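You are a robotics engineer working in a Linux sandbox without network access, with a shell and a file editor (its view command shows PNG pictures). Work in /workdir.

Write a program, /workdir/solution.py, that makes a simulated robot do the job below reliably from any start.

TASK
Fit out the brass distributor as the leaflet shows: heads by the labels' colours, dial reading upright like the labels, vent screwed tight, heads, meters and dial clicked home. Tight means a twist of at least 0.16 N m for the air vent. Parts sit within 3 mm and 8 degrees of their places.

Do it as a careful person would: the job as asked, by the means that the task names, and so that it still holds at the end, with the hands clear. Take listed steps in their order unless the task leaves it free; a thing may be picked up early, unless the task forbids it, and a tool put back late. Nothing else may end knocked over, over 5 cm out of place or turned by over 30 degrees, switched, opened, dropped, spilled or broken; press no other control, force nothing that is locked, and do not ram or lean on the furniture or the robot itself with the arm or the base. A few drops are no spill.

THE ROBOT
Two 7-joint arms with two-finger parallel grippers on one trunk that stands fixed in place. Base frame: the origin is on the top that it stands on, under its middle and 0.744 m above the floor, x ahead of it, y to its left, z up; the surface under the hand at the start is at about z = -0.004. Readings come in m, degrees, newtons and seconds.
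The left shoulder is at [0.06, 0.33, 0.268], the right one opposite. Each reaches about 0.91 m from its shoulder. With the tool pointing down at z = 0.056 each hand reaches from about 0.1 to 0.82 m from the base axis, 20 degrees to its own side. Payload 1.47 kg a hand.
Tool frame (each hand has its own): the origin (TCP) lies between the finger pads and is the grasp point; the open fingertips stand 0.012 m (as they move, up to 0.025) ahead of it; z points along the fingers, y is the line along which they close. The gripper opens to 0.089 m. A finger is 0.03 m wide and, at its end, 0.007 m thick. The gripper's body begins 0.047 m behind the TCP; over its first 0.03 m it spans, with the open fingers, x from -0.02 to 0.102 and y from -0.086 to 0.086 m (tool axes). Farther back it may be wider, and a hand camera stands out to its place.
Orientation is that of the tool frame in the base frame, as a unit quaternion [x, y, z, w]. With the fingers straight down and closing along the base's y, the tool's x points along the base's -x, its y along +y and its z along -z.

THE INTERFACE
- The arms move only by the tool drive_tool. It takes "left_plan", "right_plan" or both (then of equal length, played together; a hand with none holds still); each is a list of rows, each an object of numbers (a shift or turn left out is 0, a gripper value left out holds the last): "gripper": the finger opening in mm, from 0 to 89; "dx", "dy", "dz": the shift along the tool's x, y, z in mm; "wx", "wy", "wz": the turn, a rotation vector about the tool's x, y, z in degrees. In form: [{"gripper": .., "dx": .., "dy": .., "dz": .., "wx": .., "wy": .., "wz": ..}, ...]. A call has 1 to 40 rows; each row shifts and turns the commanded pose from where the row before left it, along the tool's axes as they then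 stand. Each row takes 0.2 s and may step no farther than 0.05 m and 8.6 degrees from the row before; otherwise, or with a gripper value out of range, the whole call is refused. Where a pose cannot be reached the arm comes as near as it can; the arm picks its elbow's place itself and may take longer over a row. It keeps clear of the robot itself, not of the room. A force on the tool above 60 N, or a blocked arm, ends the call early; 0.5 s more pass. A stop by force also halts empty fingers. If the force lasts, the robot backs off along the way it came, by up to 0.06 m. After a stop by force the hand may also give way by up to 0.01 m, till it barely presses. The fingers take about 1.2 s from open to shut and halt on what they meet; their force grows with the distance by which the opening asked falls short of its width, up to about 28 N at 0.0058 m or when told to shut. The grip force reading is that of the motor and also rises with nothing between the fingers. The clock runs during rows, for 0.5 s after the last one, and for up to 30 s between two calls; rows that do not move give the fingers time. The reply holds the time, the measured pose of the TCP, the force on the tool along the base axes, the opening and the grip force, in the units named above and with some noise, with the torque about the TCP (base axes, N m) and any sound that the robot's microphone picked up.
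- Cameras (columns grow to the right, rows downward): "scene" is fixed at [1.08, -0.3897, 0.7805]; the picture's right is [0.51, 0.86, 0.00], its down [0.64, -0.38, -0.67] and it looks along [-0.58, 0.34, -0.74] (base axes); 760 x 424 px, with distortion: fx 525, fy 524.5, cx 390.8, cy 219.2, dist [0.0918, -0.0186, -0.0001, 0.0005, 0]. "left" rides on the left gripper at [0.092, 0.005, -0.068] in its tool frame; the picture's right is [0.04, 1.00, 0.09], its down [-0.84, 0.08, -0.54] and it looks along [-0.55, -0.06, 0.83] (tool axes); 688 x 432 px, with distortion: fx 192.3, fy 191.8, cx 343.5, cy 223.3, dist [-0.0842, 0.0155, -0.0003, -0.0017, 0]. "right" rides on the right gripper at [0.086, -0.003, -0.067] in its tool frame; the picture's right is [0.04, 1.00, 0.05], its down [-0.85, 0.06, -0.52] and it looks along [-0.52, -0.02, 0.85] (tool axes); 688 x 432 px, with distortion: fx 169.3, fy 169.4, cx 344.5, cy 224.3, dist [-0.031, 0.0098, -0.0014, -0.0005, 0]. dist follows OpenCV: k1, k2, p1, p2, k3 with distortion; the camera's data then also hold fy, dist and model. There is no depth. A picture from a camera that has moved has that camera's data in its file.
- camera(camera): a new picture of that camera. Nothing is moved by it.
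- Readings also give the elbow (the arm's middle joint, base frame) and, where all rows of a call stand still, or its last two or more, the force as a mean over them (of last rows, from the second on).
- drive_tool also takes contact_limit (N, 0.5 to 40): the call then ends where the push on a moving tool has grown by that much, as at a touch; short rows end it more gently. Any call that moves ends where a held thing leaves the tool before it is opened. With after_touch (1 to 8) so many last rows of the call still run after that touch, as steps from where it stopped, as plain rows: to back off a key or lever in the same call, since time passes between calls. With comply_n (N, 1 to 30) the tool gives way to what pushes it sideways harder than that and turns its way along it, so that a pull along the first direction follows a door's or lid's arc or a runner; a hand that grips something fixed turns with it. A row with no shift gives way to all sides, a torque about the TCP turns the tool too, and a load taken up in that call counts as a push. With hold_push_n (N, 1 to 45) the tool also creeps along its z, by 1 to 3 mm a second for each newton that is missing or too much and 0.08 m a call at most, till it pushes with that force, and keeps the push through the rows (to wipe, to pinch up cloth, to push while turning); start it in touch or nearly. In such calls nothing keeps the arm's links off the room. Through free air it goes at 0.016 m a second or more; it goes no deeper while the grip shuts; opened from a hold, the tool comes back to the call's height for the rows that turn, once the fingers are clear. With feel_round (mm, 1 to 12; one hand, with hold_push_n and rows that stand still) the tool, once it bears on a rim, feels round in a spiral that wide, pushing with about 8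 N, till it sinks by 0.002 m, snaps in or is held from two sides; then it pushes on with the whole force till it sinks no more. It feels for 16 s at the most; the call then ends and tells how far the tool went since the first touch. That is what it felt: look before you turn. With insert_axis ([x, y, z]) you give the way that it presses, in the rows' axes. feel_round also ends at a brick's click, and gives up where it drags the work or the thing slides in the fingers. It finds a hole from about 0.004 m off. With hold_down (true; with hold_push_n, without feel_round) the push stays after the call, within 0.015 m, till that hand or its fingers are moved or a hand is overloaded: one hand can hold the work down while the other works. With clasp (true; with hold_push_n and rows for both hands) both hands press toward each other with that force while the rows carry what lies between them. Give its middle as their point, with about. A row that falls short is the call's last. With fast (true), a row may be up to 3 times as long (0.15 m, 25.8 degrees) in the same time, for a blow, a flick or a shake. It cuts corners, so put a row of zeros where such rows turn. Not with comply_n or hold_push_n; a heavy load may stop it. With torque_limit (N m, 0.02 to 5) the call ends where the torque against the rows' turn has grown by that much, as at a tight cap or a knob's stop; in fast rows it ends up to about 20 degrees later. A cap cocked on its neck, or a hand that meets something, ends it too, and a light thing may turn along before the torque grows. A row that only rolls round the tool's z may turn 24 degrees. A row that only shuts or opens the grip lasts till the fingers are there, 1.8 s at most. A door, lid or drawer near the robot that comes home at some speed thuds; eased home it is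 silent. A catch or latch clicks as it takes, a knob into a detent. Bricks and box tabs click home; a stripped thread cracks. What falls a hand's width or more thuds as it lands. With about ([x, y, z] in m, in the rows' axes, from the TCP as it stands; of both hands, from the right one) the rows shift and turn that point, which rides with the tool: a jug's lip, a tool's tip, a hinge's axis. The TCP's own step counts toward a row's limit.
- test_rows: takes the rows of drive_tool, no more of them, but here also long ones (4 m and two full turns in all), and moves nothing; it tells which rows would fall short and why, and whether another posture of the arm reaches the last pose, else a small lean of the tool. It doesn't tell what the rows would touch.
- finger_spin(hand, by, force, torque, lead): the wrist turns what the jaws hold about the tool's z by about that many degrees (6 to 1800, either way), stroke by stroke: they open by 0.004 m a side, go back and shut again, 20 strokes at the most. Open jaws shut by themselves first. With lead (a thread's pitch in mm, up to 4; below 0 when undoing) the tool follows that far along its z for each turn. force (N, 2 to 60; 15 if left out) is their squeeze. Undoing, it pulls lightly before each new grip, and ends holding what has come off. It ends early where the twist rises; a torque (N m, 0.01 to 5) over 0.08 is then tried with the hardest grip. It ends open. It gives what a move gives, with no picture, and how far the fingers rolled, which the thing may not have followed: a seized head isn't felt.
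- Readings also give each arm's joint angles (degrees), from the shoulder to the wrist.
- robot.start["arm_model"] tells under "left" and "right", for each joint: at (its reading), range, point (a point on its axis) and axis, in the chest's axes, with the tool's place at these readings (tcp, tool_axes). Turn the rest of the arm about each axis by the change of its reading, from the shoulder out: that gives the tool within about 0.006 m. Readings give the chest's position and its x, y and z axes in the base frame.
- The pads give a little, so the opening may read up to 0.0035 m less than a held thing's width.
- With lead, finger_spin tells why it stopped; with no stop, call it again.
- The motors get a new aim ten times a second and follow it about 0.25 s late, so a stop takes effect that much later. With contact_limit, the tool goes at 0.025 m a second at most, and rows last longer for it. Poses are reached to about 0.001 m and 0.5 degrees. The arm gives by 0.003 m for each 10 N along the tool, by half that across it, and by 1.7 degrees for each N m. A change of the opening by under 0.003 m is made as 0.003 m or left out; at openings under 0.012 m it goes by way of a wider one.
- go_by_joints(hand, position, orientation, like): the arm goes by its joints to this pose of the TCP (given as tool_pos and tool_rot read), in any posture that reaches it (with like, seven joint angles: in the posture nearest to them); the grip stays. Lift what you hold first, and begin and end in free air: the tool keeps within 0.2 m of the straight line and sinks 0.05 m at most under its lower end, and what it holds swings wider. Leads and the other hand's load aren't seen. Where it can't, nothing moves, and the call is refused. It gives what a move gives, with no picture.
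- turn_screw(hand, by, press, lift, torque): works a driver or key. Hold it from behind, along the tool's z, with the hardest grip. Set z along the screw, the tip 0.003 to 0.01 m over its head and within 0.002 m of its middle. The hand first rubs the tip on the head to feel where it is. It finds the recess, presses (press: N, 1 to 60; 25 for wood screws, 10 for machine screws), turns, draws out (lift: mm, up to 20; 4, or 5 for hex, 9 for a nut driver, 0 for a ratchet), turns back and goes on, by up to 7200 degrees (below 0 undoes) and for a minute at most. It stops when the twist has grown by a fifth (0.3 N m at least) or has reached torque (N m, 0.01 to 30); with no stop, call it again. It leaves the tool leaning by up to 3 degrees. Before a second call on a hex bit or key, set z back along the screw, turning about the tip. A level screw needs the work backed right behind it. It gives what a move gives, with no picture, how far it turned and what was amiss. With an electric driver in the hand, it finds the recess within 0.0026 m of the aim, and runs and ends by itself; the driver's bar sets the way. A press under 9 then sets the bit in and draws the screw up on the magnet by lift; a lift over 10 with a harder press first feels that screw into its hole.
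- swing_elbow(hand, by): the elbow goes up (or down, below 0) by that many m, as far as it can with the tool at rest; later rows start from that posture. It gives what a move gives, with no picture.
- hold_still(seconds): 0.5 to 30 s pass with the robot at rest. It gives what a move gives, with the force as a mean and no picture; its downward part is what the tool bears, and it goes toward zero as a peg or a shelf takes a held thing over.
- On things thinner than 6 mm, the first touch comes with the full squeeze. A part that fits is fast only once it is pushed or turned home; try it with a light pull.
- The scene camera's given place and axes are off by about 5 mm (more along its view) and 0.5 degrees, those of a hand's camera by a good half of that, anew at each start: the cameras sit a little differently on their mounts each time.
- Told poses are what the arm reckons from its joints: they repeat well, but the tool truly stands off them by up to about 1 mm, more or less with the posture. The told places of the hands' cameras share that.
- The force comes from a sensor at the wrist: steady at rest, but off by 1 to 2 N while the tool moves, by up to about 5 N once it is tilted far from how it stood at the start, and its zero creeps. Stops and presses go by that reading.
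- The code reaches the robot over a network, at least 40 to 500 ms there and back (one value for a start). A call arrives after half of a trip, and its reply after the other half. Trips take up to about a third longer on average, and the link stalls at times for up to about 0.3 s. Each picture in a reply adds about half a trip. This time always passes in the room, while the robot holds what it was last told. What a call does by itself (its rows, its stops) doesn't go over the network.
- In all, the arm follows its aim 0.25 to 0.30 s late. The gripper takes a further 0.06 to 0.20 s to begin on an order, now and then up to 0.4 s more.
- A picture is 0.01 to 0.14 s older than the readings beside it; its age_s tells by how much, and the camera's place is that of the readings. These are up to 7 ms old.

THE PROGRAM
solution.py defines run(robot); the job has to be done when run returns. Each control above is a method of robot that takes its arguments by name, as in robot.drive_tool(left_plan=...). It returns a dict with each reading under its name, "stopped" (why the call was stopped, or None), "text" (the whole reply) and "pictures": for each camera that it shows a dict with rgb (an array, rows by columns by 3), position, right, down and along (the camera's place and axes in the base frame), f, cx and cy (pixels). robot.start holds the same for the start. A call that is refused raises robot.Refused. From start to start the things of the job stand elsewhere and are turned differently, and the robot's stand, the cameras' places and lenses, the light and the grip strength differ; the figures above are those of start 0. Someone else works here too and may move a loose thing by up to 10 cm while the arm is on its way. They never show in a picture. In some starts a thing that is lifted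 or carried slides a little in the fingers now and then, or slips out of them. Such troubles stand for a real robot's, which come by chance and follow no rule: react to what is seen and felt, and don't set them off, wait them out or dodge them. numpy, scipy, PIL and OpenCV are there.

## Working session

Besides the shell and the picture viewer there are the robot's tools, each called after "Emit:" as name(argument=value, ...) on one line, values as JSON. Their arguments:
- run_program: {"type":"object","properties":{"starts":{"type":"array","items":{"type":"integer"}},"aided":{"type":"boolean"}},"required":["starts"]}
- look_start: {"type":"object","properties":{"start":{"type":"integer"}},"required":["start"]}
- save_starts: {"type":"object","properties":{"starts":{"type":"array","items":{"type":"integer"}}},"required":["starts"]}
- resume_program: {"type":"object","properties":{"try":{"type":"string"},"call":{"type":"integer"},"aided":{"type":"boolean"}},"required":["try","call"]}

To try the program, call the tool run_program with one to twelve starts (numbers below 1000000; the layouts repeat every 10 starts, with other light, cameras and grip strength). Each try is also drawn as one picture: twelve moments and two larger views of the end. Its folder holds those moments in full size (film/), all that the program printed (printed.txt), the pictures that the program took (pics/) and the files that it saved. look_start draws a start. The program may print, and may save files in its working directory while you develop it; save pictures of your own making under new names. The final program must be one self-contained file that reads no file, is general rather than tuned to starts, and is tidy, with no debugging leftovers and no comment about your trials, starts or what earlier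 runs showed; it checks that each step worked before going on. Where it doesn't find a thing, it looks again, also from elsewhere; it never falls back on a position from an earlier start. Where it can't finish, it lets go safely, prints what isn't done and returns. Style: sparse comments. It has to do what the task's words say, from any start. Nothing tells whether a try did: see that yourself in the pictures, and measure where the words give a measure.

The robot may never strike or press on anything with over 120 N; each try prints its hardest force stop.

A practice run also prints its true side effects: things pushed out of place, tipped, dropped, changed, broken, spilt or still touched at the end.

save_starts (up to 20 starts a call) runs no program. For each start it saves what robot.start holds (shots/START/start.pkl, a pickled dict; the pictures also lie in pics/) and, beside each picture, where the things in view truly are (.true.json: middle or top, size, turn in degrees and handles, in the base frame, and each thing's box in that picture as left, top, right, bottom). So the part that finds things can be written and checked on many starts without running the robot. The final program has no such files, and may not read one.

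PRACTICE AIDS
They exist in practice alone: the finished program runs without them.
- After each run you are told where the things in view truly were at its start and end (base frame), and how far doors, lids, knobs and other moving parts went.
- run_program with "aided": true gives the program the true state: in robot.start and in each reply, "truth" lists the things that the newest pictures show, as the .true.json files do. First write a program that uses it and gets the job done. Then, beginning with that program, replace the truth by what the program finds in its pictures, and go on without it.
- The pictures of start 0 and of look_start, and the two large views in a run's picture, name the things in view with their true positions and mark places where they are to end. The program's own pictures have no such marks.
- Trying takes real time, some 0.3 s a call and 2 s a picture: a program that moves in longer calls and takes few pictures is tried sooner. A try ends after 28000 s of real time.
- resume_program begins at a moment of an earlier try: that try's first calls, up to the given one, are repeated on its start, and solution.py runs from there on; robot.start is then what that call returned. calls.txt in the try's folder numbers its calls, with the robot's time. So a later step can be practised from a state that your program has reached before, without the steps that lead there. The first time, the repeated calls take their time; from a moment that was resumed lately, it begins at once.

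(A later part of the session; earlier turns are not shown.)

```bash
cd /workdir && sed -n 1,520p solution.py
```

```text
"""Fits out the brass distributor: vent, flow meters, valve inserts, valve heads, dial."""
import collections
import contextlib
import copy
import functools
import itertools
import re

import cv2
import numpy as np
from scipy.spatial.transform import Rotation

MM = 0.001
EX, EY, UP = np.eye(3)
HANDS = ("left", "right")
COLOURS = ("red", "green", "blue")


class Trouble(Exception):
    """A step did not work out; the caller looks again and tries anew."""


def norm(v):
    return np.sqrt(np.einsum("...i,...i->...", v, v))


def unit(v):
    v = np.asarray(v, float)
    return v / (norm(v)[..., None] + 1e-12)


def rotation(vector):
    return Rotation.from_rotvec(vector).as_matrix()


def rotvec(matrix):
    return Rotation.from_matrix(matrix).as_rotvec()


def turn(axis, degrees):
    return rotation(unit(axis) * np.radians(degrees))


def angle_between(a, b):
    return np.degrees(np.arctan2(norm(np.cross(a, b)), np.dot(a, b)))


def swing(a, b):
    """The smallest rotation that takes direction a to direction b."""
    axis = np.cross(a, b)
    if norm(axis) < 1e-8:
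        axis = np.cross(a, EX if abs(a[0]) < 0.9 else EY)
    return turn(axis, angle_between(a, b))


def heading(v):
    return np.degrees(np.arctan2(v[1], v[0]))


def wrap(degrees):
    return (degrees + 180) % 360 - 180


def ramp(x, zero, one):
    return np.clip((x - zero) / (one - zero), 0, 1)


def grid(xs, ys, zs=(0.0,)):
    return np.stack(np.meshgrid(xs, ys, zs, indexing="ij"), -1).reshape(-1, 3).astype(float)


# ---------------------------------------------------------------- shapes (in mm)

class Box:
    def __init__(self, x, y, z, spacing=8):
        low, high = np.array([x, y, z], float).T
        self.middle, self.half = (low + high) / 2, (high - low) / 2
        points, tangents = [], []
        for k in range(3):
            count = int(2 * self.half[k] / spacing)
            spans = [(high[j],) if self.half[j] < 2 else (low[j], high[j]) for j in range(3)]
            spans[k] = np.linspace(low[k], high[k], count + 2)[1:-1]
            points.append(grid(*spans))
            tangents.append(np.tile(np.eye(3)[k], (len(points[-1]), 1)))
        self.points, self.tangents = np.vstack(points), np.vstack(tangents)

    def distance(self, x, far):
        d = np.abs(x - self.middle) - self.half
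        return np.minimum(norm(np.maximum(d, 0)) + np.minimum(d.max(-1), 0), far)

    def edges(self, eye):
        return self.points, self.tangents, np.ones(len(self.points), bool)


class Lathe:
    """A turned shape. Profile rows: height, radius, whether a line shows there, paint up to the next row."""

    def __init__(self, profile, at=(0, 0), spacing=2.5):
        self.z, self.r, self.lined = np.array([row[:3] for row in profile], float).T
        self.offset = np.array([*at, 0.0])
        self.length, self.radius = self.z.max(), self.r.max()
        self.middle = self.offset + UP * (self.z[0] + self.length) / 2
        self.half = np.array([self.radius, self.radius, (self.length - self.z[0]) / 2])
        dz, dr = np.diff(self.z), np.diff(self.r)
        size = np.hypot(dz, dr)
        self.nr, self.nz = dz / size, -dr / size
        rings = [(i, a) for i in range(1, len(self.z) - 1)
                 for a in np.linspace(0, 2 * np.pi, max(8, round(6.3 * self.r[i] / spacing)), endpoint=False)]
        self.ring = np.array([i for i, _ in rings])
        self.ring_out = np.array([(np.cos(a), np.sin(a), 0) for _, a in rings])
        sides = [(i, t) for i in range(len(dz)) if dz[i] > 2
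                 for t in np.linspace(0, 1, 2 * max(1, round(size[i] / spacing)) + 1)[1::2]]
        self.side = np.array([i for i, _ in sides])
        along = np.array([t for _, t in sides])
        self.side_z = self.z[self.side] + along * dz[self.side]
        self.side_r = self.r[self.side] + along * dr[self.side]
        self.drums = [(self.z[i], self.z[i + 1], (self.r[i] + self.r[i + 1]) / 2) for i in np.flatnonzero(dz > 0)]
        self.dabs = [(row[3], self.z[i] + t * dz[i], self.r[i] + t * dr[i], self.nr[i], self.nz[i])
                     for i, row in enumerate(profile[:-1]) if row[3]
                     for t in np.linspace(0, 1, 2 * max(1, round(size[i] / 6)) + 1)[1::2]]

    def radius_at(self, z):
        return np.interp(z, self.z[1:-1], self.r[1:-1])

    def distance(self, x, far):
        x = x - self.offset
        r, z = np.hypot(x[..., 0], x[..., 1]), x[..., 2]
        best = far
        for low, high, radius in self.drums:
            a, b = r - radius, np.maximum(low - z, z - high)
            inside = np.maximum(a, np.maximum(self.z[0] - z, z - self.length))
            best = np.minimum(best, np.where((a < 0) & (b <= 0), inside, np.hypot(np.maximum(a, 0), np.maximum(b, 0))))
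        return best

    def edges(self, eye):
        eye = eye - self.offset
        i, out = self.ring, self.ring_out
        ring = out * self.r[i, None] + UP * self.z[i, None]
        ray = eye - ring
        outward = np.sum(ray * out, 1)
        below, above = (self.nr[k] * outward + self.nz[k] * ray[:, 2] > 0 for k in (i - 1, i))
        points, tangents = [ring], [out[:, [1, 0, 2]] * (-1, 1, 0)]
        shown = [(below != above) | (below & (self.lined[i] > 0))]
        nr, nz = self.nr[self.side], self.nz[self.side]
        cosine = (self.side_r - nz / nr * (eye[2] - self.side_z)) / (np.hypot(*eye[:2]) + 1e-9)
        for sign in (-1, 1):
            a = np.arctan2(eye[1], eye[0]) + sign * np.arccos(np.clip(cosine, -1, 1))
            out = np.stack([np.cos(a), np.sin(a), 0 * a], 1)
            points.append(out * self.side_r[:, None] + UP * self.side_z[:, None])
            tangents.append(UP * nr[:, None] - out * nz[:, None])
            shown.append(np.abs(cosine) < 0.9)
        return np.vstack(points) + self.offset, np.vstack(tangents), np.concatenate(shown)


class Union:
    def __init__(self, *members):
        self.members = members
        low, high = np.min([m.middle - m.half for m in members], 0), np.max([m.middle + m.half for m in members], 0)
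        self.middle, self.half = (low + high) / 2, (high - low) / 2

    def distance(self, x, far):
        return functools.reduce(np.minimum, (near_distance(m, x, far) for m in self.members))

    def relief(self):
        cells = grid(*(np.arange(-half - 2, half + 3) + middle for middle, half in zip(self.middle[:2], self.half[:2])))
        heights = np.full(len(cells), -100, np.float32)
        for member in self.members:
            top = member.middle[2] + member.half[2]
            under = near_distance(member, cells + (top - 0.1) * UP, 1) < 0
            heights[under] = np.maximum(heights[under], top)
        return cells[0, :2], heights.reshape(len(np.unique(cells[:, 0])), -1).T.copy()

    def height(self, x):
        corner, heights = self.relief
        return sample(heights, x[..., :2] - corner, cv2.INTER_NEAREST)

    def edges(self, eye):
        return [np.concatenate(column) for column in zip(*(m.edges(eye) for m in self.members))]


def near_distance(shape, x, far):
    """The signed distance of points from a shape, worked out only up to far."""
    result = np.full(len(x), float(far))
    near = np.flatnonzero(np.abs(x[:, 0] - shape.middle[0]) < shape.half[0] + far)
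    for k in (2, 1):
        near = near[np.abs(x[near, k] - shape.middle[k]) < shape.half[k] + far]
    if len(near):
        result[near] = shape.distance(x[near], far)
    return result


def tube(at, low, high, outer, inner):
    bore = [(high, inner, 1, None)] if inner else []
    return Lathe([(low, 0, 0, None), (low, outer, 1, None), (high, outer, 1, None), *bore, (high, 0, 0)], at, 3.5)


class Body:
    """A shape at a place: position and axes in the base frame, and its size against the nominal one."""

    def __init__(self, shape, p, R, size=1.0):
        self.shape, self.p, self.R, self.size = shape, np.array(p, float), R, size

    def local(self, points):
        return (points - self.p) @ self.R / (self.size * MM)

    def world(self, points):
        return np.asarray(points, float) * (self.size * MM) @ self.R.T + self.p

    def nudge(self, motion, pivot):
        spin = rotation(motion[3:])
        self.p, self.R = pivot + motion[:3] + spin @ (self.p - pivot), spin @ self.R

    def at(self, p, R):
        twin = copy.copy(self)
        twin.p, twin.R = np.array(p, float), R
        return twin

    def distance(self, points, far=0.1):
        scale = self.size * MM
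        return near_distance(self.shape, self.local(points.reshape(-1, 3)), far / scale).reshape(points.shape[:-1]) * scale

    def hides(self, points, eye):
        steps = np.array([1.5, 3, 5, 8, 12, 17, 23, 30, 40, 52, 66, 85, 110]) * MM
        probes = points[:, None] + unit(eye - points)[:, None] * steps[:, None]
        return self.distance(probes, 0).min(1) < -0.3 * MM

    def outline(self, eye, others=(), shows=None):
        points, tangents, keep = self.shape.edges(self.local(eye))
        points, tangents = self.world(points), tangents @ self.R.T
        if shows:
            keep = keep & shows(points)
        keep = np.flatnonzero(keep)
        for body in (self, *others):
            keep = keep[~body.hides(points[keep], eye)]
        return points[keep], tangents[keep]


# ---------------------------------------------------------------- the things of the job (in mm)

class Kind:
    """A sort of part.

    grips: stretches of its axis to hold it by, the best first; depth: how far it goes into or over its seat;
    rests: the tilts at which it stays on a flat top; badge: a paint that gives it away, and where on its axis.
    """

    def __init__(self, name, profile, grips, seats, depth, rests, badge, count=1):
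        self.name, self.shape, self.grips, self.count = name, Lathe(profile), grips, count
        self.seats, self.depth, self.rests, self.badge = seats, depth, rests, badge


COLUMNS, LAST_COLUMN, FRONT, BACK = (-93.7, -32.6, 28.5), 93.8, -31.3, 48.5
PLATE_TOP, BAR_TOP = 6.3, 42.8
VALVE_SEATS = [(x, FRONT, 61.3) for x in COLUMNS]
METER_SEATS = [(x, BACK, 57) for x in COLUMNS]
DIAL_SEAT, VENT_SEAT = (LAST_COLUMN, FRONT, 63.5), (LAST_COLUMN, BACK, 51)

VENT = Kind("air vent", [
    (0, 0, 0, None), (0, 5.6, 1, "brass"), (0, 11, 1, "brass"), (8.7, 11, 0, "brass"), (12.8, 15, 1, "brass"),
    (41, 15, 1, "brass"), (44.2, 12, 0, "brass"), (44.2, 3.5, 1, "black"), (51, 3.5, 0, "black"), (51, 0, 0)],
    grips=[(13, 41)], seats=[VENT_SEAT], depth=7.5, rests=(0, 90), badge=("brass", 26))
METER = Kind("flow meter", [
    (0, 0, 0, "black"), (0, 6, 0, "black"), (12.9, 6, 1, "orange"), (12.9, 10.35, 0, "orange"),
    (24, 10.35, 0, "orange"), (24, 7, 1, "white"), (54, 7, 0, "white"), (57, 4.7, 0, "white"), (57, 0, 0)],
    grips=[(25, 54), (13, 23.9), (0.5, 12)], seats=METER_SEATS, depth=11.8, rests=(0, 96), badge=("orange", 18.5), count=3)
INSERT = Kind("valve insert", [
    (0, 0, 0, "steel"), (0, 7.1, 1, "steel"), (5, 7.1, 1, None), (6.6, 7.1, 1, "steel"), (18, 7.1, 0, None),
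    (18, 9.85, 1, "steel"), (30, 9.85, 1, "steel"), (30, 2.2, 0, None), (36, 2.2, 0, None), (36, 0, 0)],
    grips=[(18.1, 29.9), (0.5, 17)], seats=VALVE_SEATS, depth=18.1, rests=(0, 82), badge=("busy", 18), count=3)
HEADS = {colour: Kind(colour + " valve head", [
    (0, 0, 0, None), (0, 12.8, 1, "white"), (0, 17.9, 0, "white"), (9.3, 17.9, 1, colour),
    (42.6, 17.9, 0, colour), (46, 15, 0, colour), (46, 0, 0)],
    grips=[(1, 42.5)], seats=VALVE_SEATS, depth=18.5, rests=(0, 90, 180), badge=(colour, 26)) for colour in COLOURS}
DIAL = Kind("temperature dial", [
    (0, 0, 0, None), (0, 4, 0, None), (20, 4, 0, "steel"), (20, 19.5, 1, "steel"), (32, 19.5, 1, "white"), (32, 0, 0)],
    grips=[(20.1, 31.9), (1, 19)], seats=[DIAL_SEAT], depth=18.3, rests=(0, 90, 52, 180), badge=("busy", 26))
KINDS = (*HEADS.values(), METER, VENT, DIAL, INSERT)

DISTRIBUTOR = Union(
    Box((-136, 136), (-76, 76), (3, PLATE_TOP)),
    *[Box((-120.3, 120.3), (y - 18.1, y + 18.1), (17.7, BAR_TOP)) for y in (FRONT, BACK)],
    *[Box((-137, -120), (y - 10, y + 10), (20, 41), spacing=99) for y in (FRONT, BACK)],
    *[Box((x - 22.3, x + 22.3), (-73.6, -54.8), (PLATE_TOP, PLATE_TOP)) for x in COLUMNS],
    *[tube(seat[:2], BAR_TOP, seat[2], 12.4, 7.85) for seat in VALVE_SEATS],
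    *[tube(seat[:2], BAR_TOP, seat[2], 11, 7) for seat in METER_SEATS],
    tube(DIAL_SEAT[:2], BAR_TOP, DIAL_SEAT[2], 9, 4.8),
    tube(VENT_SEAT[:2], BAR_TOP, VENT_SEAT[2], 4.4, 0))

BOARD_HALF, BOARD_THICK = np.array([365.0, 120.0]), 8.5
HOLDERS = [*[((-311 + 61.5 * i, -51.7), 11, 12.6, 8.2) for i in range(3)],
           *[((-311 + 61.5 * i, 51), 13, 11.5, 7.5) for i in range(3)],
           ((290, 56), 20.5, 9.6, 5.3)]
BOARD = Union(Box((-365, 365), (-120, 120), (-BOARD_THICK, 0), spacing=14),
              *[tube(at, 0, height, outer, inner) for at, height, outer, inner in HOLDERS])

LEAFLET = Box((-210, 210), (0, 297), (-1, 0), spacing=14)
LEAFLET_STAND = Box((-212, 212), (-6, 300), (-60, 2))
LEAFLET_LEAN = turn(EX, 60)


# ---------------------------------------------------------------- the robot's own shape

def finger_reach(gap):
    """How far the fingertips stand ahead of the TCP at this opening, both in mm."""
    return np.sqrt(55 ** 2 - (gap / 2 - 9) ** 2) - 30


def prism(x_range, corners, spacing):
    """Points on the sides of a polygon in the tool's y and z, drawn out along its x."""
    corners = np.array(corners, float)
    rim = np.vstack([np.linspace(a, b, int(norm(b - a) / spacing) + 1, endpoint=False)
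                     for a, b in zip(corners, np.roll(corners, -1, 0))])
    xs = np.linspace(*x_range, int(np.ptp(x_range) / spacing) + 2)
    return np.vstack([np.column_stack([np.full(len(rim), x), rim]) for x in xs]) * MM


@functools.lru_cache(None)
def gripper_pieces(gap):
    """Convex pieces in the tool frame, each with the distance that it is to keep from things."""
    y, tip, wide = gap / 2, finger_reach(gap), 49 + 0.43 * gap
    finger = [
        (prism((-15.5, 15.5), [(y, tip), (y + 7, tip), (y + 7, tip - 39), (y, tip - 39)], 6.5), 0),
        (prism((-9, 9), [(y + 12, tip - 10), (y + 13, tip - 36)], 9.5), 0),
        (prism((-14, 14), [(y + 3, tip - 46), (y + 18, tip - 42), (y + 20, tip - 56), (16, -66)], 16), 1),
        (prism((-8, 8), [(y + 18, tip - 42), (y + 33, tip - 57), (wide, tip - 70), (wide, tip - 92)], 17), 3)]
    pieces = [(points * (1, side, 1), margin) for side in (-1, 1) for points, margin in finger]
    return pieces + [
        (prism((-21, 25), [(-48, -47), (48, -47), (52, -75), (-52, -75)], 14), 4),
        (prism((-57, -28), [(-18, -82), (18, -82), (18, -125), (-18, -125)], 30), 8),
        (prism((73, 115), [(-23, -62), (23, -62), (23, -102), (-23, -102)], 22), 8)]


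@functools.lru_cache(None)
def gripper_cloud(gap):
    pieces = gripper_pieces(gap)
    balls = np.array([(0, 20, -95, 42), (0, -20, -95, 42), (0, 0, -130, 52), (0, 0, -170, 52), (58, 0, -115, 32)]) * MM
    points = np.vstack([points for points, _ in pieces] + [balls[:, :3]])
    margins = np.concatenate([np.full(len(points), margin * MM) for points, margin in pieces] + [balls[:, 3]])
    return points, margins


# ---------------------------------------------------------------- pictures

TONES = np.array([[1 / 3, 1.2, 0.6], [1 / 3, -1.2, 0.6], [1 / 3, 0, -1.2]], np.float32)
WOOD = np.array([0.80, 0.75, 0.66], np.float32)
HUES = {"red": (0, 22, 0.33), "orange": (24, 20, 0.3), "brass": (44, 20, 0.29), "green": (136, 45, 0.2), "blue": (215, 40, 0.24)}
PAINTS = (*HUES, "white", "steel", "black", "busy")


class View:
    """One picture. mount is the camera's correction (shift, turn), shared by all of its pictures."""

    def __init__(self, name, picture, mount):
        self.name, self.mount = name, mount
        self.position = np.array(picture["position"], float)
        self.frame = rotation(rotvec(np.array([picture[k] for k in ("right", "down", "along")], float).T))
        self.f, self.fy = float(picture["f"]), float(picture.get("fy", picture["f"]))
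        self.cx, self.cy = float(picture["cx"]), float(picture["cy"])
        self.dist = [float(k) for k in picture.get("dist", np.zeros(5))]
        self.rgb = cv2.GaussianBlur(np.asarray(picture["rgb"], np.float32), (0, 0), 0.6)
        self.free = np.zeros(self.rgb.shape[:2], np.uint8)
        self.free[4:-4, 4:-4] = 1
        self.maps, self.wood = {}, 240 * WOOD
        self.settle(np.zeros(3))

    def settle(self, shift):
        self.shift, self.eye = shift, self.position + self.frame @ self.mount[:3] + shift
        self.axes = self.frame @ rotation(self.mount[3:])

    def project(self, points):
        c = (points - self.eye.astype(points.dtype)) @ self.axes.astype(points.dtype)
        depth = np.maximum(c[..., 2], 1e-4)
        x, y = c[..., 0] / depth, c[..., 1] / depth
        r2 = x * x + y * y
        k1, k2, p1, p2, k3 = self.dist
        capped = np.minimum(r2, 3.5)
        radial, fade = 1 + capped * (k1 + capped * (k2 + capped * k3)), capped / (r2 + 1e-9)
        u = x * radial + fade * (2 * p1 * x * y + p2 * (r2 + 2 * x * x))
        v = y * radial + fade * (p1 * (r2 + 2 * y * y) + 2 * p2 * x * y)
        pixels = np.stack([u * self.f + self.cx, v * self.fy + self.cy], -1)
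        pixels[r2 > 3.5] = -1000
        return pixels

    def pixel_size(self, points):
        return np.maximum((points - self.eye) @ self.axes[:, 2], 0.7 * norm(points - self.eye)) / self.f

    def cover(self, points, border=9):
        """Leaves the convex hull of these points out of account."""
        pixels = self.project(points)
        pixels = pixels[pixels[:, 0] > -999].astype(np.int32)
        if len(pixels) > 2:
            hull = cv2.convexHull(pixels)
            cv2.fillConvexPoly(self.free, hull, 0)
            cv2.polylines(self.free, [hull], True, 0, border)

    def shows(self, points):
        return sample(self.free, self.project(points), cv2.INTER_NEAREST) > 0

    def lines(self, spread):
        """For each of eight directions, how clearly an edge runs within spread pixels of each pixel."""
        if "lines" not in self.maps:
            tones = self.rgb @ TONES
            gx, gy = (cv2.Sobel(tones, cv2.CV_32F, *order, scale=1 / 8) for order in ((1, 0), (0, 1)))
            xx, yy, xy = (gx * gx).sum(2), (gy * gy).sum(2), (gx * gy).sum(2)
            energy, angle = xx + yy, np.arctan2(2 * xy, xx - yy) / 2
            pixels = np.moveaxis(np.indices(energy.shape, np.float32)[::-1], 0, -1)
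            across = np.dstack([np.cos(angle), np.sin(angle)])
            ridge = energy >= 0.95 * np.maximum(sample(energy, pixels + across), sample(energy, pixels - across))
            faint = (0.022 * tones[..., 0] + 0.6) ** 2 + 4 * np.median(energy)
            strength = 255 * ridge * energy ** 2 / (energy ** 2 + faint ** 2)
            self.maps["lines"] = [(strength * np.maximum(np.cos(2 * angle - k * np.pi / 4), 0) ** 2).astype(np.uint8)
                                  for k in range(8)]
        if spread not in self.maps:
            layers = wider = self.maps["lines"]
            for k in range(1, spread + 1):
                element = cv2.getStructuringElement(cv2.MORPH_CROSS if k % 2 else cv2.MORPH_RECT, (3, 3))
                wider = [cv2.dilate(layer, element) for layer in wider]
                layers = [cv2.max(a, cv2.convertScaleAbs(b, alpha=1 - (k / (spread + 1)) ** 2)) for a, b in zip(layers, wider)]
            self.maps[spread] = np.array(layers)
        return self.maps[spread]

    def paints(self):
        """How much each pixel looks like each paint, judged against the colour of the board."""
        if "paints" not in self.maps:
            red, green, blue = cv2.split(np.log(self.rgb * (WOOD / self.wood) + 0.04))
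            a, b, light = red - (green + blue) / 2, 0.866 * (green - blue), (red + green + blue) / 3
            hue, chroma = np.degrees(np.arctan2(b, a)), np.hypot(a, b)
            layers = [ramp(np.abs(wrap(hue - middle)), span, 0.6 * span) * ramp(chroma, 0.75 * least, 1.25 * least)
                      for middle, span, least in HUES.values()]
            busy = np.mean([cv2.dilate(layer, np.ones((15, 15))) for layer in self.lines(1)], 0, np.float32) / 255
            layers += [ramp(chroma, 0.17, 0.08) * ramp(light, -1.1, -0.6), ramp(chroma, 0.13, 0.05),
                       ramp(light, -0.6, -1.05), ramp(busy, 0.3, 0.8)]
            self.maps["paints"] = (255 * np.array(layers)).astype(np.uint8)
        return self.maps["paints"]

    def tally(self, maps, layers, points):
        """Sums the maps over each row of points, each point in its own layer, and counts the points seen."""
        height, width = self.free.shape
        pixels = (self.project(points) + 0.5).astype(np.int32)
        index = pixels[..., 1].clip(0, height - 1) * width + pixels[..., 0].clip(0, width - 1)
        seen = self.free.take(index)
        return (maps.take(index + layers * height * width) * seen).sum(1) / 255, seen.sum(1)

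    def tint(self, weights):
        return np.log(self.rgb + 8) @ np.array(weights, np.float32)


def sample(image, pixels, mode=cv2.INTER_LINEAR):
    flat = pixels.reshape(-1, 2)
    padded = np.zeros((len(flat) // 512 * 512 + 512, 2), np.float32)
    padded[:len(flat)] = flat
    values = cv2.remap(image, padded.reshape(-1, 512, 2), None, mode, borderMode=cv2.BORDER_REPLICATE)
    return values.reshape(-1, *image.shape[2:])[:len(flat)].reshape(*pixels.shape[:-1], *image.shape[2:])


class EdgeMatch:
    """The edges that a picture shows within about reach (mm) of a body's outline."""

    def __init__(self, body, view, reach, others=()):
        points, tangents = body.outline(view.eye, others, view.shows)
        pixels = view.project(points)
        slopes = np.stack([(view.project(points + 1e-5 * e) - pixels) / 1e-5 for e in np.eye(3)], -1).clip(-2e4, 2e4)
        normals = unit(np.einsum("nij,nj->ni", slopes, tangents))[:, ::-1] * (1, -1)
        width = np.clip(reach * MM / view.pixel_size(points), min(0.8 * reach, 1.0), 9)[:, None]
        steps = np.arange(-round(6 * width.max(initial=0)) - 4, round(6 * width.max(initial=0)) + 5) / 2
        profile = sample(view.rgb, pixels[:, None] + normals[:, None] * steps[:, None], cv2.INTER_CUBIC) @ TONES
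        rise = norm(profile[:, 2:] - profile[:, :-2])
        before, here, after = rise[:, :-2], rise[:, 1:-1], rise[:, 2:]
        offsets = steps[2:-2] + np.clip(0.25 * (before - after) / np.minimum(before - 2 * here + after, -1e-6), -1, 1)
        strength = ((here > before) & (here >= after)) * here ** 2 / (here ** 2 + (0.05 * profile[:, 2:-2, 0] + 1.3) ** 2)
        strength = strength * np.exp(-0.5 * (offsets / (1.5 * width)) ** 2)
        self.points, self.pixels, self.support = points, pixels, strength.max(1)
        self.slopes = np.einsum("ni,nij->nj", normals, slopes)
        self.offsets = offsets[np.arange(len(points)), strength.argmax(1)]
        self.weights = self.support / (1 + (self.offsets / width[:, 0]) ** 2) / np.maximum(width[:, 0], 1) ** 2

    def motion_slopes(self, pivot):
        return np.hstack([self.slopes, np.cross(self.points - pivot, self.slopes)])


def leeway(across, up, tilt, yaw):
    """The likely error of a pose, in mm and degrees, as columns of shifts and turns."""
    return np.diag([across * MM, across * MM, up * MM, *np.radians([tilt, tilt, yaw])])


def refine(body, views, freedom, reaches, others=(), pivot=(0, 0, 0)):
    """Moves the body onto the edges seen and returns the share of its outline that they bear out."""
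    spent, support = np.zeros(freedom.shape[1]), np.zeros(0)
    for reach in reaches:
        middle = body.world(pivot)
        matches = [EdgeMatch(body, view, reach, others) for view in views]
        J = np.vstack([m.motion_slopes(middle) for m in matches]) @ freedom
        weights, offsets, support = (np.concatenate([getattr(m, k) for m in matches])
                                     for k in ("weights", "offsets", "support"))
        step = np.linalg.solve(J.T @ (J * weights[:, None]) + np.eye(len(spent)), J.T @ (weights * offsets) - spent)
        spent += step
        body.nudge(freedom @ step, middle)
    return support.sum() / (len(support) + 5)


def carried(body, points, ps, Rs):
    """Where points of the body would lie in each of these poses."""
    return (((points - body.p) @ body.R).astype(np.float32) @ np.swapaxes(Rs, -1, -2).astype(np.float32)
            + ps[:, None].astype(np.float32))


def edge_agreement(body, views, ps, Rs, slack, others=(), most=300):
    """How well edges within slack (mm) bear out each of many poses near the body's own."""
    total, seen = 0, 1e-9
    for view in views:
        points, tangents = body.outline(view.eye, others)
        points, tangents = (a[::len(points) // most + 1] for a in (points, tangents))
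        run = view.project(points + 1e-4 * tangents) - view.project(points)
        layers = np.round(np.arctan2(run[:, 0], -run[:, 1]) * 8 / np.pi).astype(int) % 8
        fineness = MM / view.pixel_size(body.p)
        found, count = view.tally(view.lines(int(np.clip(round(slack * fineness), 1, 5))), layers, carried(body, points, ps, Rs))
        total, seen = total + fineness * found, seen + fineness * (0.85 * count + 0.15 * len(points))
    return total / seen
```

Emit:
run_program(starts=[160,161,162,163,164,165])

```text
start 160: the program ran to its end; ended at 1198 s after 722 calls; force stops 0; side effects: none; picture: runs/036_start160/film.png
truly, at the start (base frame, m): brass distributor middle [0.496, -0.067, 0.036], turned -81.0 degrees; valve insert middle [0.643, -0.298, 0.022], turned -136.0 degrees; valve insert middle [0.666, -0.381, 0.022], turned 61.0 degrees; valve insert middle [0.559, -0.318, 0.022], turned 129.0 degrees; red valve head middle [0.6, 0.101, 0.022], turned -46.0 degrees; flow meter middle [0.517, -0.27, 0.014], turned -24.0 degrees; green valve head middle [0.503, 0.181, 0.022], turned 22.0 degrees; flow meter middle [0.448, -0.355, 0.014], turned -172.0 degrees; blue valve head middle [0.602, 0.223, 0.018], turned 47.0 degrees; flow meter middle [0.464, -0.404, 0.014], turned 44.0 degrees; air vent middle [0.397, 0.105, 0.02], turned 30.0 degrees; temperature dial middle [0.381, 0.248, 0.02], turned -167.0 degrees; distributor leaflet middle [0.214, -0.027, 0.129], turned 106.0 degrees; distributor parts board middle [0.51, -0.076, 0.011], turned 98.0 degrees
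truly, at the end (base frame, m): brass distributor middle [0.496, -0.067, 0.036], turned -81.0 degrees; red valve head middle [0.45, 0.021, 0.071], turned 54.0 degrees; flow meter middle [0.529, 0.033, 0.078], turned 29.0 degrees; green valve head middle [0.46, -0.039, 0.071], turned -51.0 degrees; flow meter middle [0.539, -0.027, 0.078], turned 51.0 degrees; blue valve head middle [0.469, -0.1, 0.071], turned 40.0 degrees; flow meter middle [0.548, -0.087, 0.078], turned 74.0 degrees; air vent middle [0.558, -0.152, 0.073], turned -121.0 degrees; temperature dial middle [0.479, -0.164, 0.066], turned -79.0 degrees
air vent: tightened with 0.49 N m
The distributor is fitted out.

start 161: the program ran to its end; ended at 1312 s after 786 calls; force stops 0; side effects: none; picture: runs/036_start161/film.png
truly, at the start (base frame, m): brass distributor middle [0.505, 0.083, 0.04], turned 88.0 degrees; valve insert middle [0.502, -0.228, 0.025], turned 15.0 degrees; valve insert middle [0.567, -0.204, 0.025], turned 126.0 degrees; valve insert middle [0.635, -0.183, 0.016], turned 3.0 degrees; red valve head middle [0.607, 0.304, 0.025], turned -134.0 degrees; flow meter middle [0.462, -0.095, 0.017], turned -27.0 degrees; green valve head middle [0.695, 0.388, 0.022], turned 25.0 degrees; flow meter middle [0.404, -0.133, 0.017], turned -179.0 degrees; blue valve head middle [0.514, 0.559, 0.016], turned -52.0 degrees; flow meter middle [0.455, -0.272, 0.017], turned -96.0 degrees; air vent middle [0.42, 0.276, 0.022], turned -147.0 degrees; temperature dial middle [0.46, 0.43, 0.023], turned 74.0 degrees; distributor parts board middle [0.503, 0.079, 0.013], turned 88.0 degrees; distributor leaflet middle [0.196, 0.017, 0.13], turned 89.0 degrees
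truly, at the end (base frame, m): brass distributor middle [0.504, 0.083, 0.04], turned 88.0 degrees; red valve head middle [0.534, -0.016, 0.077], turned -62.0 degrees; flow meter middle [0.452, 0.051, 0.084], turned 107.0 degrees; green valve head middle [0.536, 0.048, 0.077], turned 125.0 degrees; flow meter middle [0.449, -0.013, 0.084], turned -73.0 degrees; blue valve head middle [0.539, 0.112, 0.076], turned -171.0 degrees; flow meter middle [0.455, 0.116, 0.084], turned 106.0 degrees; air vent middle [0.457, 0.185, 0.079], turned 26.0 degrees; temperature dial middle [0.542, 0.182, 0.071], turned 87.0 degrees
air vent: tightened with 0.46 N m
The distributor is fitted out.

start 162: the program ran to its end; ended at 1313 s after 798 calls; force stops 0; side effects: none; picture: runs/036_start162/film.png
truly, at the start (base frame, m): brass distributor middle [0.472, 0.072, 0.037], turned -178.0 degrees; valve insert middle [0.482, -0.184, 0.024], turned -62.0 degrees; valve insert middle [0.472, -0.118, 0.024], turned -94.0 degrees; valve insert middle [0.459, -0.243, 0.024], turned -4.0 degrees; red valve head middle [0.628, 0.179, 0.02], turned -48.0 degrees; flow meter middle [0.38, -0.125, 0.016], turned 10.0 degrees; green valve head middle [0.54, 0.345, 0.024], turned 89.0 degrees; flow meter middle [0.421, -0.155, 0.037], turned 87.0 degrees; blue valve head middle [0.691, 0.391, 0.015], turned 5.0 degrees; flow meter middle [0.411, -0.238, 0.016], turned 103.0 degrees; air vent middle [0.442, 0.265, 0.021], turned -57.0 degrees; temperature dial middle [0.444, 0.39, 0.024], turned 87.0 degrees; distributor parts board middle [0.486, 0.093, 0.012], turned 87.0 degrees; distributor leaflet middle [0.194, 0.049, 0.13], turned 84.0 degrees
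truly, at the end (base frame, m): brass distributor middle [0.47, 0.072, 0.037], turned -178.0 degrees; red valve head middle [0.563, 0.107, 0.073], turned 167.0 degrees; flow meter middle [0.504, 0.024, 0.079], turned -167.0 degrees; green valve head middle [0.501, 0.105, 0.072], turned -173.0 degrees; flow meter middle [0.566, 0.027, 0.08], turned 88.0 degrees; blue valve head middle [0.44, 0.103, 0.071], turned 66.0 degrees; flow meter middle [0.443, 0.022, 0.079], turned -24.0 degrees; air vent middle [0.376, 0.02, 0.073], turned -179.0 degrees; temperature dial middle [0.374, 0.1, 0.065], turned 180.0 degrees
air vent: tightened with 0.45 N m
valve insert: the hand stopped on its way up: stopped in row 5 (right hand): the held thing left the tool; the commanded pose is now the measured one
blue valve head: the arm stopped short: stopped (left hand): the held thing left the tool; the commanded pose is now the measured one
blue valve head: the blue valve head is no longer where it was
The distributor is fitted out.

start 163: the program ran to its end; ended at 1336 s after 746 calls; force stops 0; side effects: none; picture: runs/036_start163/film.png
truly, at the start (base frame, m): brass distributor middle [0.503, -0.034, 0.033], turned -171.0 degrees; valve insert middle [0.627, -0.253, 0.0], turned -93.0 degrees; valve insert middle [0.422, -0.331, 0.018], turned 70.0 degrees; valve insert middle [0.425, -0.404, 0.009], turned -180.0 degrees; red valve head middle [0.646, 0.177, 0.018], turned 154.0 degrees; flow meter middle [0.44, -0.175, 0.009], turned -33.0 degrees; green valve head middle [0.58, 0.229, 0.018], turned 39.0 degrees; flow meter middle [0.389, -0.187, 0.009], turned -37.0 degrees; blue valve head middle [0.759, 0.224, 0.009], turned 108.0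 degrees; flow meter middle [0.38, -0.268, 0.009], turned -133.0 degrees; air vent middle [0.486, 0.172, 0.015], turned 23.0 degrees; temperature dial middle [0.513, 0.351, 0.016], turned 82.0 degrees; distributor parts board middle [0.501, 0.001, 0.006], turned 81.0 degrees; distributor leaflet middle [0.195, 0.045, 0.123], turned 84.0 degrees
truly, at the end (base frame, m): brass distributor middle [0.503, -0.034, 0.033], turned -171.0 degrees; red valve head middle [0.594, 0.014, 0.069], turned -140.0 degrees; flow meter middle [0.481, -0.089, 0.077], turned 131.0 degrees; green valve head middle [0.531, 0.004, 0.069], turned -140.0 degrees; flow meter middle [0.608, -0.069, 0.076], turned 38.0 degrees; blue valve head middle [0.468, -0.006, 0.069], turned 53.0 degrees; flow meter middle [0.544, -0.079, 0.076], turned 124.0 degrees; air vent middle [0.413, -0.1, 0.071], turned 146.0 degrees; temperature dial middle [0.4, -0.017, 0.063], turned -169.0 degrees
air vent: tightened with 0.49 N m
The distributor is fitted out.

start 164: the program ran to its end; ended at 1157 s after 648 calls; force stops 0; side effects: none; picture: runs/036_start164/film.png
truly, at the start (base frame, m): brass distributor middle [0.497, 0.021, 0.041], turned 118.0 degrees; valve insert middle [0.337, -0.351, 0.026], turned 145.0 degrees; valve insert middle [0.369, -0.196, 0.026], turned -2.0 degrees; valve insert middle [0.373, -0.327, 0.026], turned -133.0 degrees; red valve head middle [0.666, 0.076, 0.026], turned -122.0 degrees; flow meter middle [0.288, -0.15, 0.018], turned -13.0 degrees; green valve head middle [0.71, 0.151, 0.026], turned 87.0 degrees; flow meter middle [0.268, -0.219, 0.018], turned -133.0 degrees; blue valve head middle [0.82, 0.117, 0.017],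 turned 80.0 degrees; flow meter middle [0.209, -0.225, 0.018], turned 12.0 degrees; air vent middle [0.567, 0.203, 0.034], turned 52.0 degrees; temperature dial middle [0.664, 0.295, 0.024], turned 138.0 degrees; distributor leaflet middle [0.252, 0.256, 0.131], turned 58.0 degrees; distributor parts board middle [0.479, -0.006, 0.014], turned 52.0 degrees
truly, at the end (base frame, m): brass distributor middle [0.497, 0.021, 0.041], turned 118.0 degrees; red valve head middle [0.573, -0.051, 0.078], turned -106.0 degrees; flow meter middle [0.437, 0.024, 0.086], turned 86.0 degrees; green valve head middle [0.542, 0.007, 0.078], turned -61.0 degrees; flow meter middle [0.498, -0.09, 0.086], turned -74.0 degrees; blue valve head middle [0.512, 0.064, 0.078], turned -28.0 degrees; flow meter middle [0.468, -0.033, 0.086], turned 152.0 degrees; air vent middle [0.405, 0.086, 0.08], turned -149.0 degrees; temperature dial middle [0.48, 0.125, 0.072], turned 117.0 degrees; distributor leaflet middle [0.252, 0.256, 0.131], turned 58.0 degrees
air vent: tightened with 0.49 N m
The distributor is fitted out.

start 165: the program ran to its end; ended at 1157 s after 694 calls; force stops 0; side effects: none; picture: runs/036_start165/film.png
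truly, at the start (base frame, m): brass distributor middle [0.517, -0.116, 0.031], turned 176.0 degrees; valve insert middle [0.661, -0.314, 0.017], turned -156.0 degrees; valve insert middle [0.589, -0.413, 0.017], turned 61.0 degrees; valve insert middle [0.665, -0.482, 0.008], turned 59.0 degrees; red valve head middle [0.506, 0.077, 0.017], turned -74.0 degrees; flow meter middle [0.494, -0.266, 0.008], turned 92.0 degrees; green valve head middle [0.527, 0.212, 0.017], turned 22.0 degrees; flow meter middle [0.457, -0.312, 0.008], turned 49.0 degrees; blue valve head middle [0.615, 0.257, 0.013], turned -2.0 degrees; flow meter middle [0.548, -0.454, 0.008], turned -64.0 degrees; air vent middle [0.408, 0.103, 0.014], turned 54.0 degrees; temperature dial middle [0.378, 0.221, 0.015], turned -38.0 degrees; distributor leaflet middle [0.222, -0.162, 0.123], turned 103.0 degrees; distributor parts board middle [0.516, -0.096, 0.005], turned 100.0 degrees
truly, at the end (base frame, m): brass distributor middle [0.517, -0.115, 0.031], turned 177.0 degrees; red valve head middle [0.613, -0.089, 0.066], turned -116.0 degrees; flow meter middle [0.547, -0.166, 0.073], turned -15.0 degrees; green valve head middle [0.551, -0.085, 0.066], turned -50.0 degrees; flow meter middle [0.485, -0.163, 0.073], turned 9.0 degrees; blue valve head middle [0.489, -0.081, 0.067], turned 21.0 degrees; flow meter middle [0.609, -0.17, 0.074], turned -82.0 degrees; air vent middle [0.418, -0.159, 0.068], turned 92.0 degrees; temperature dial middle [0.423, -0.078, 0.061], turned 177.0 degrees
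air vent: tightened with 0.51 N m
The distributor is fitted out.
```

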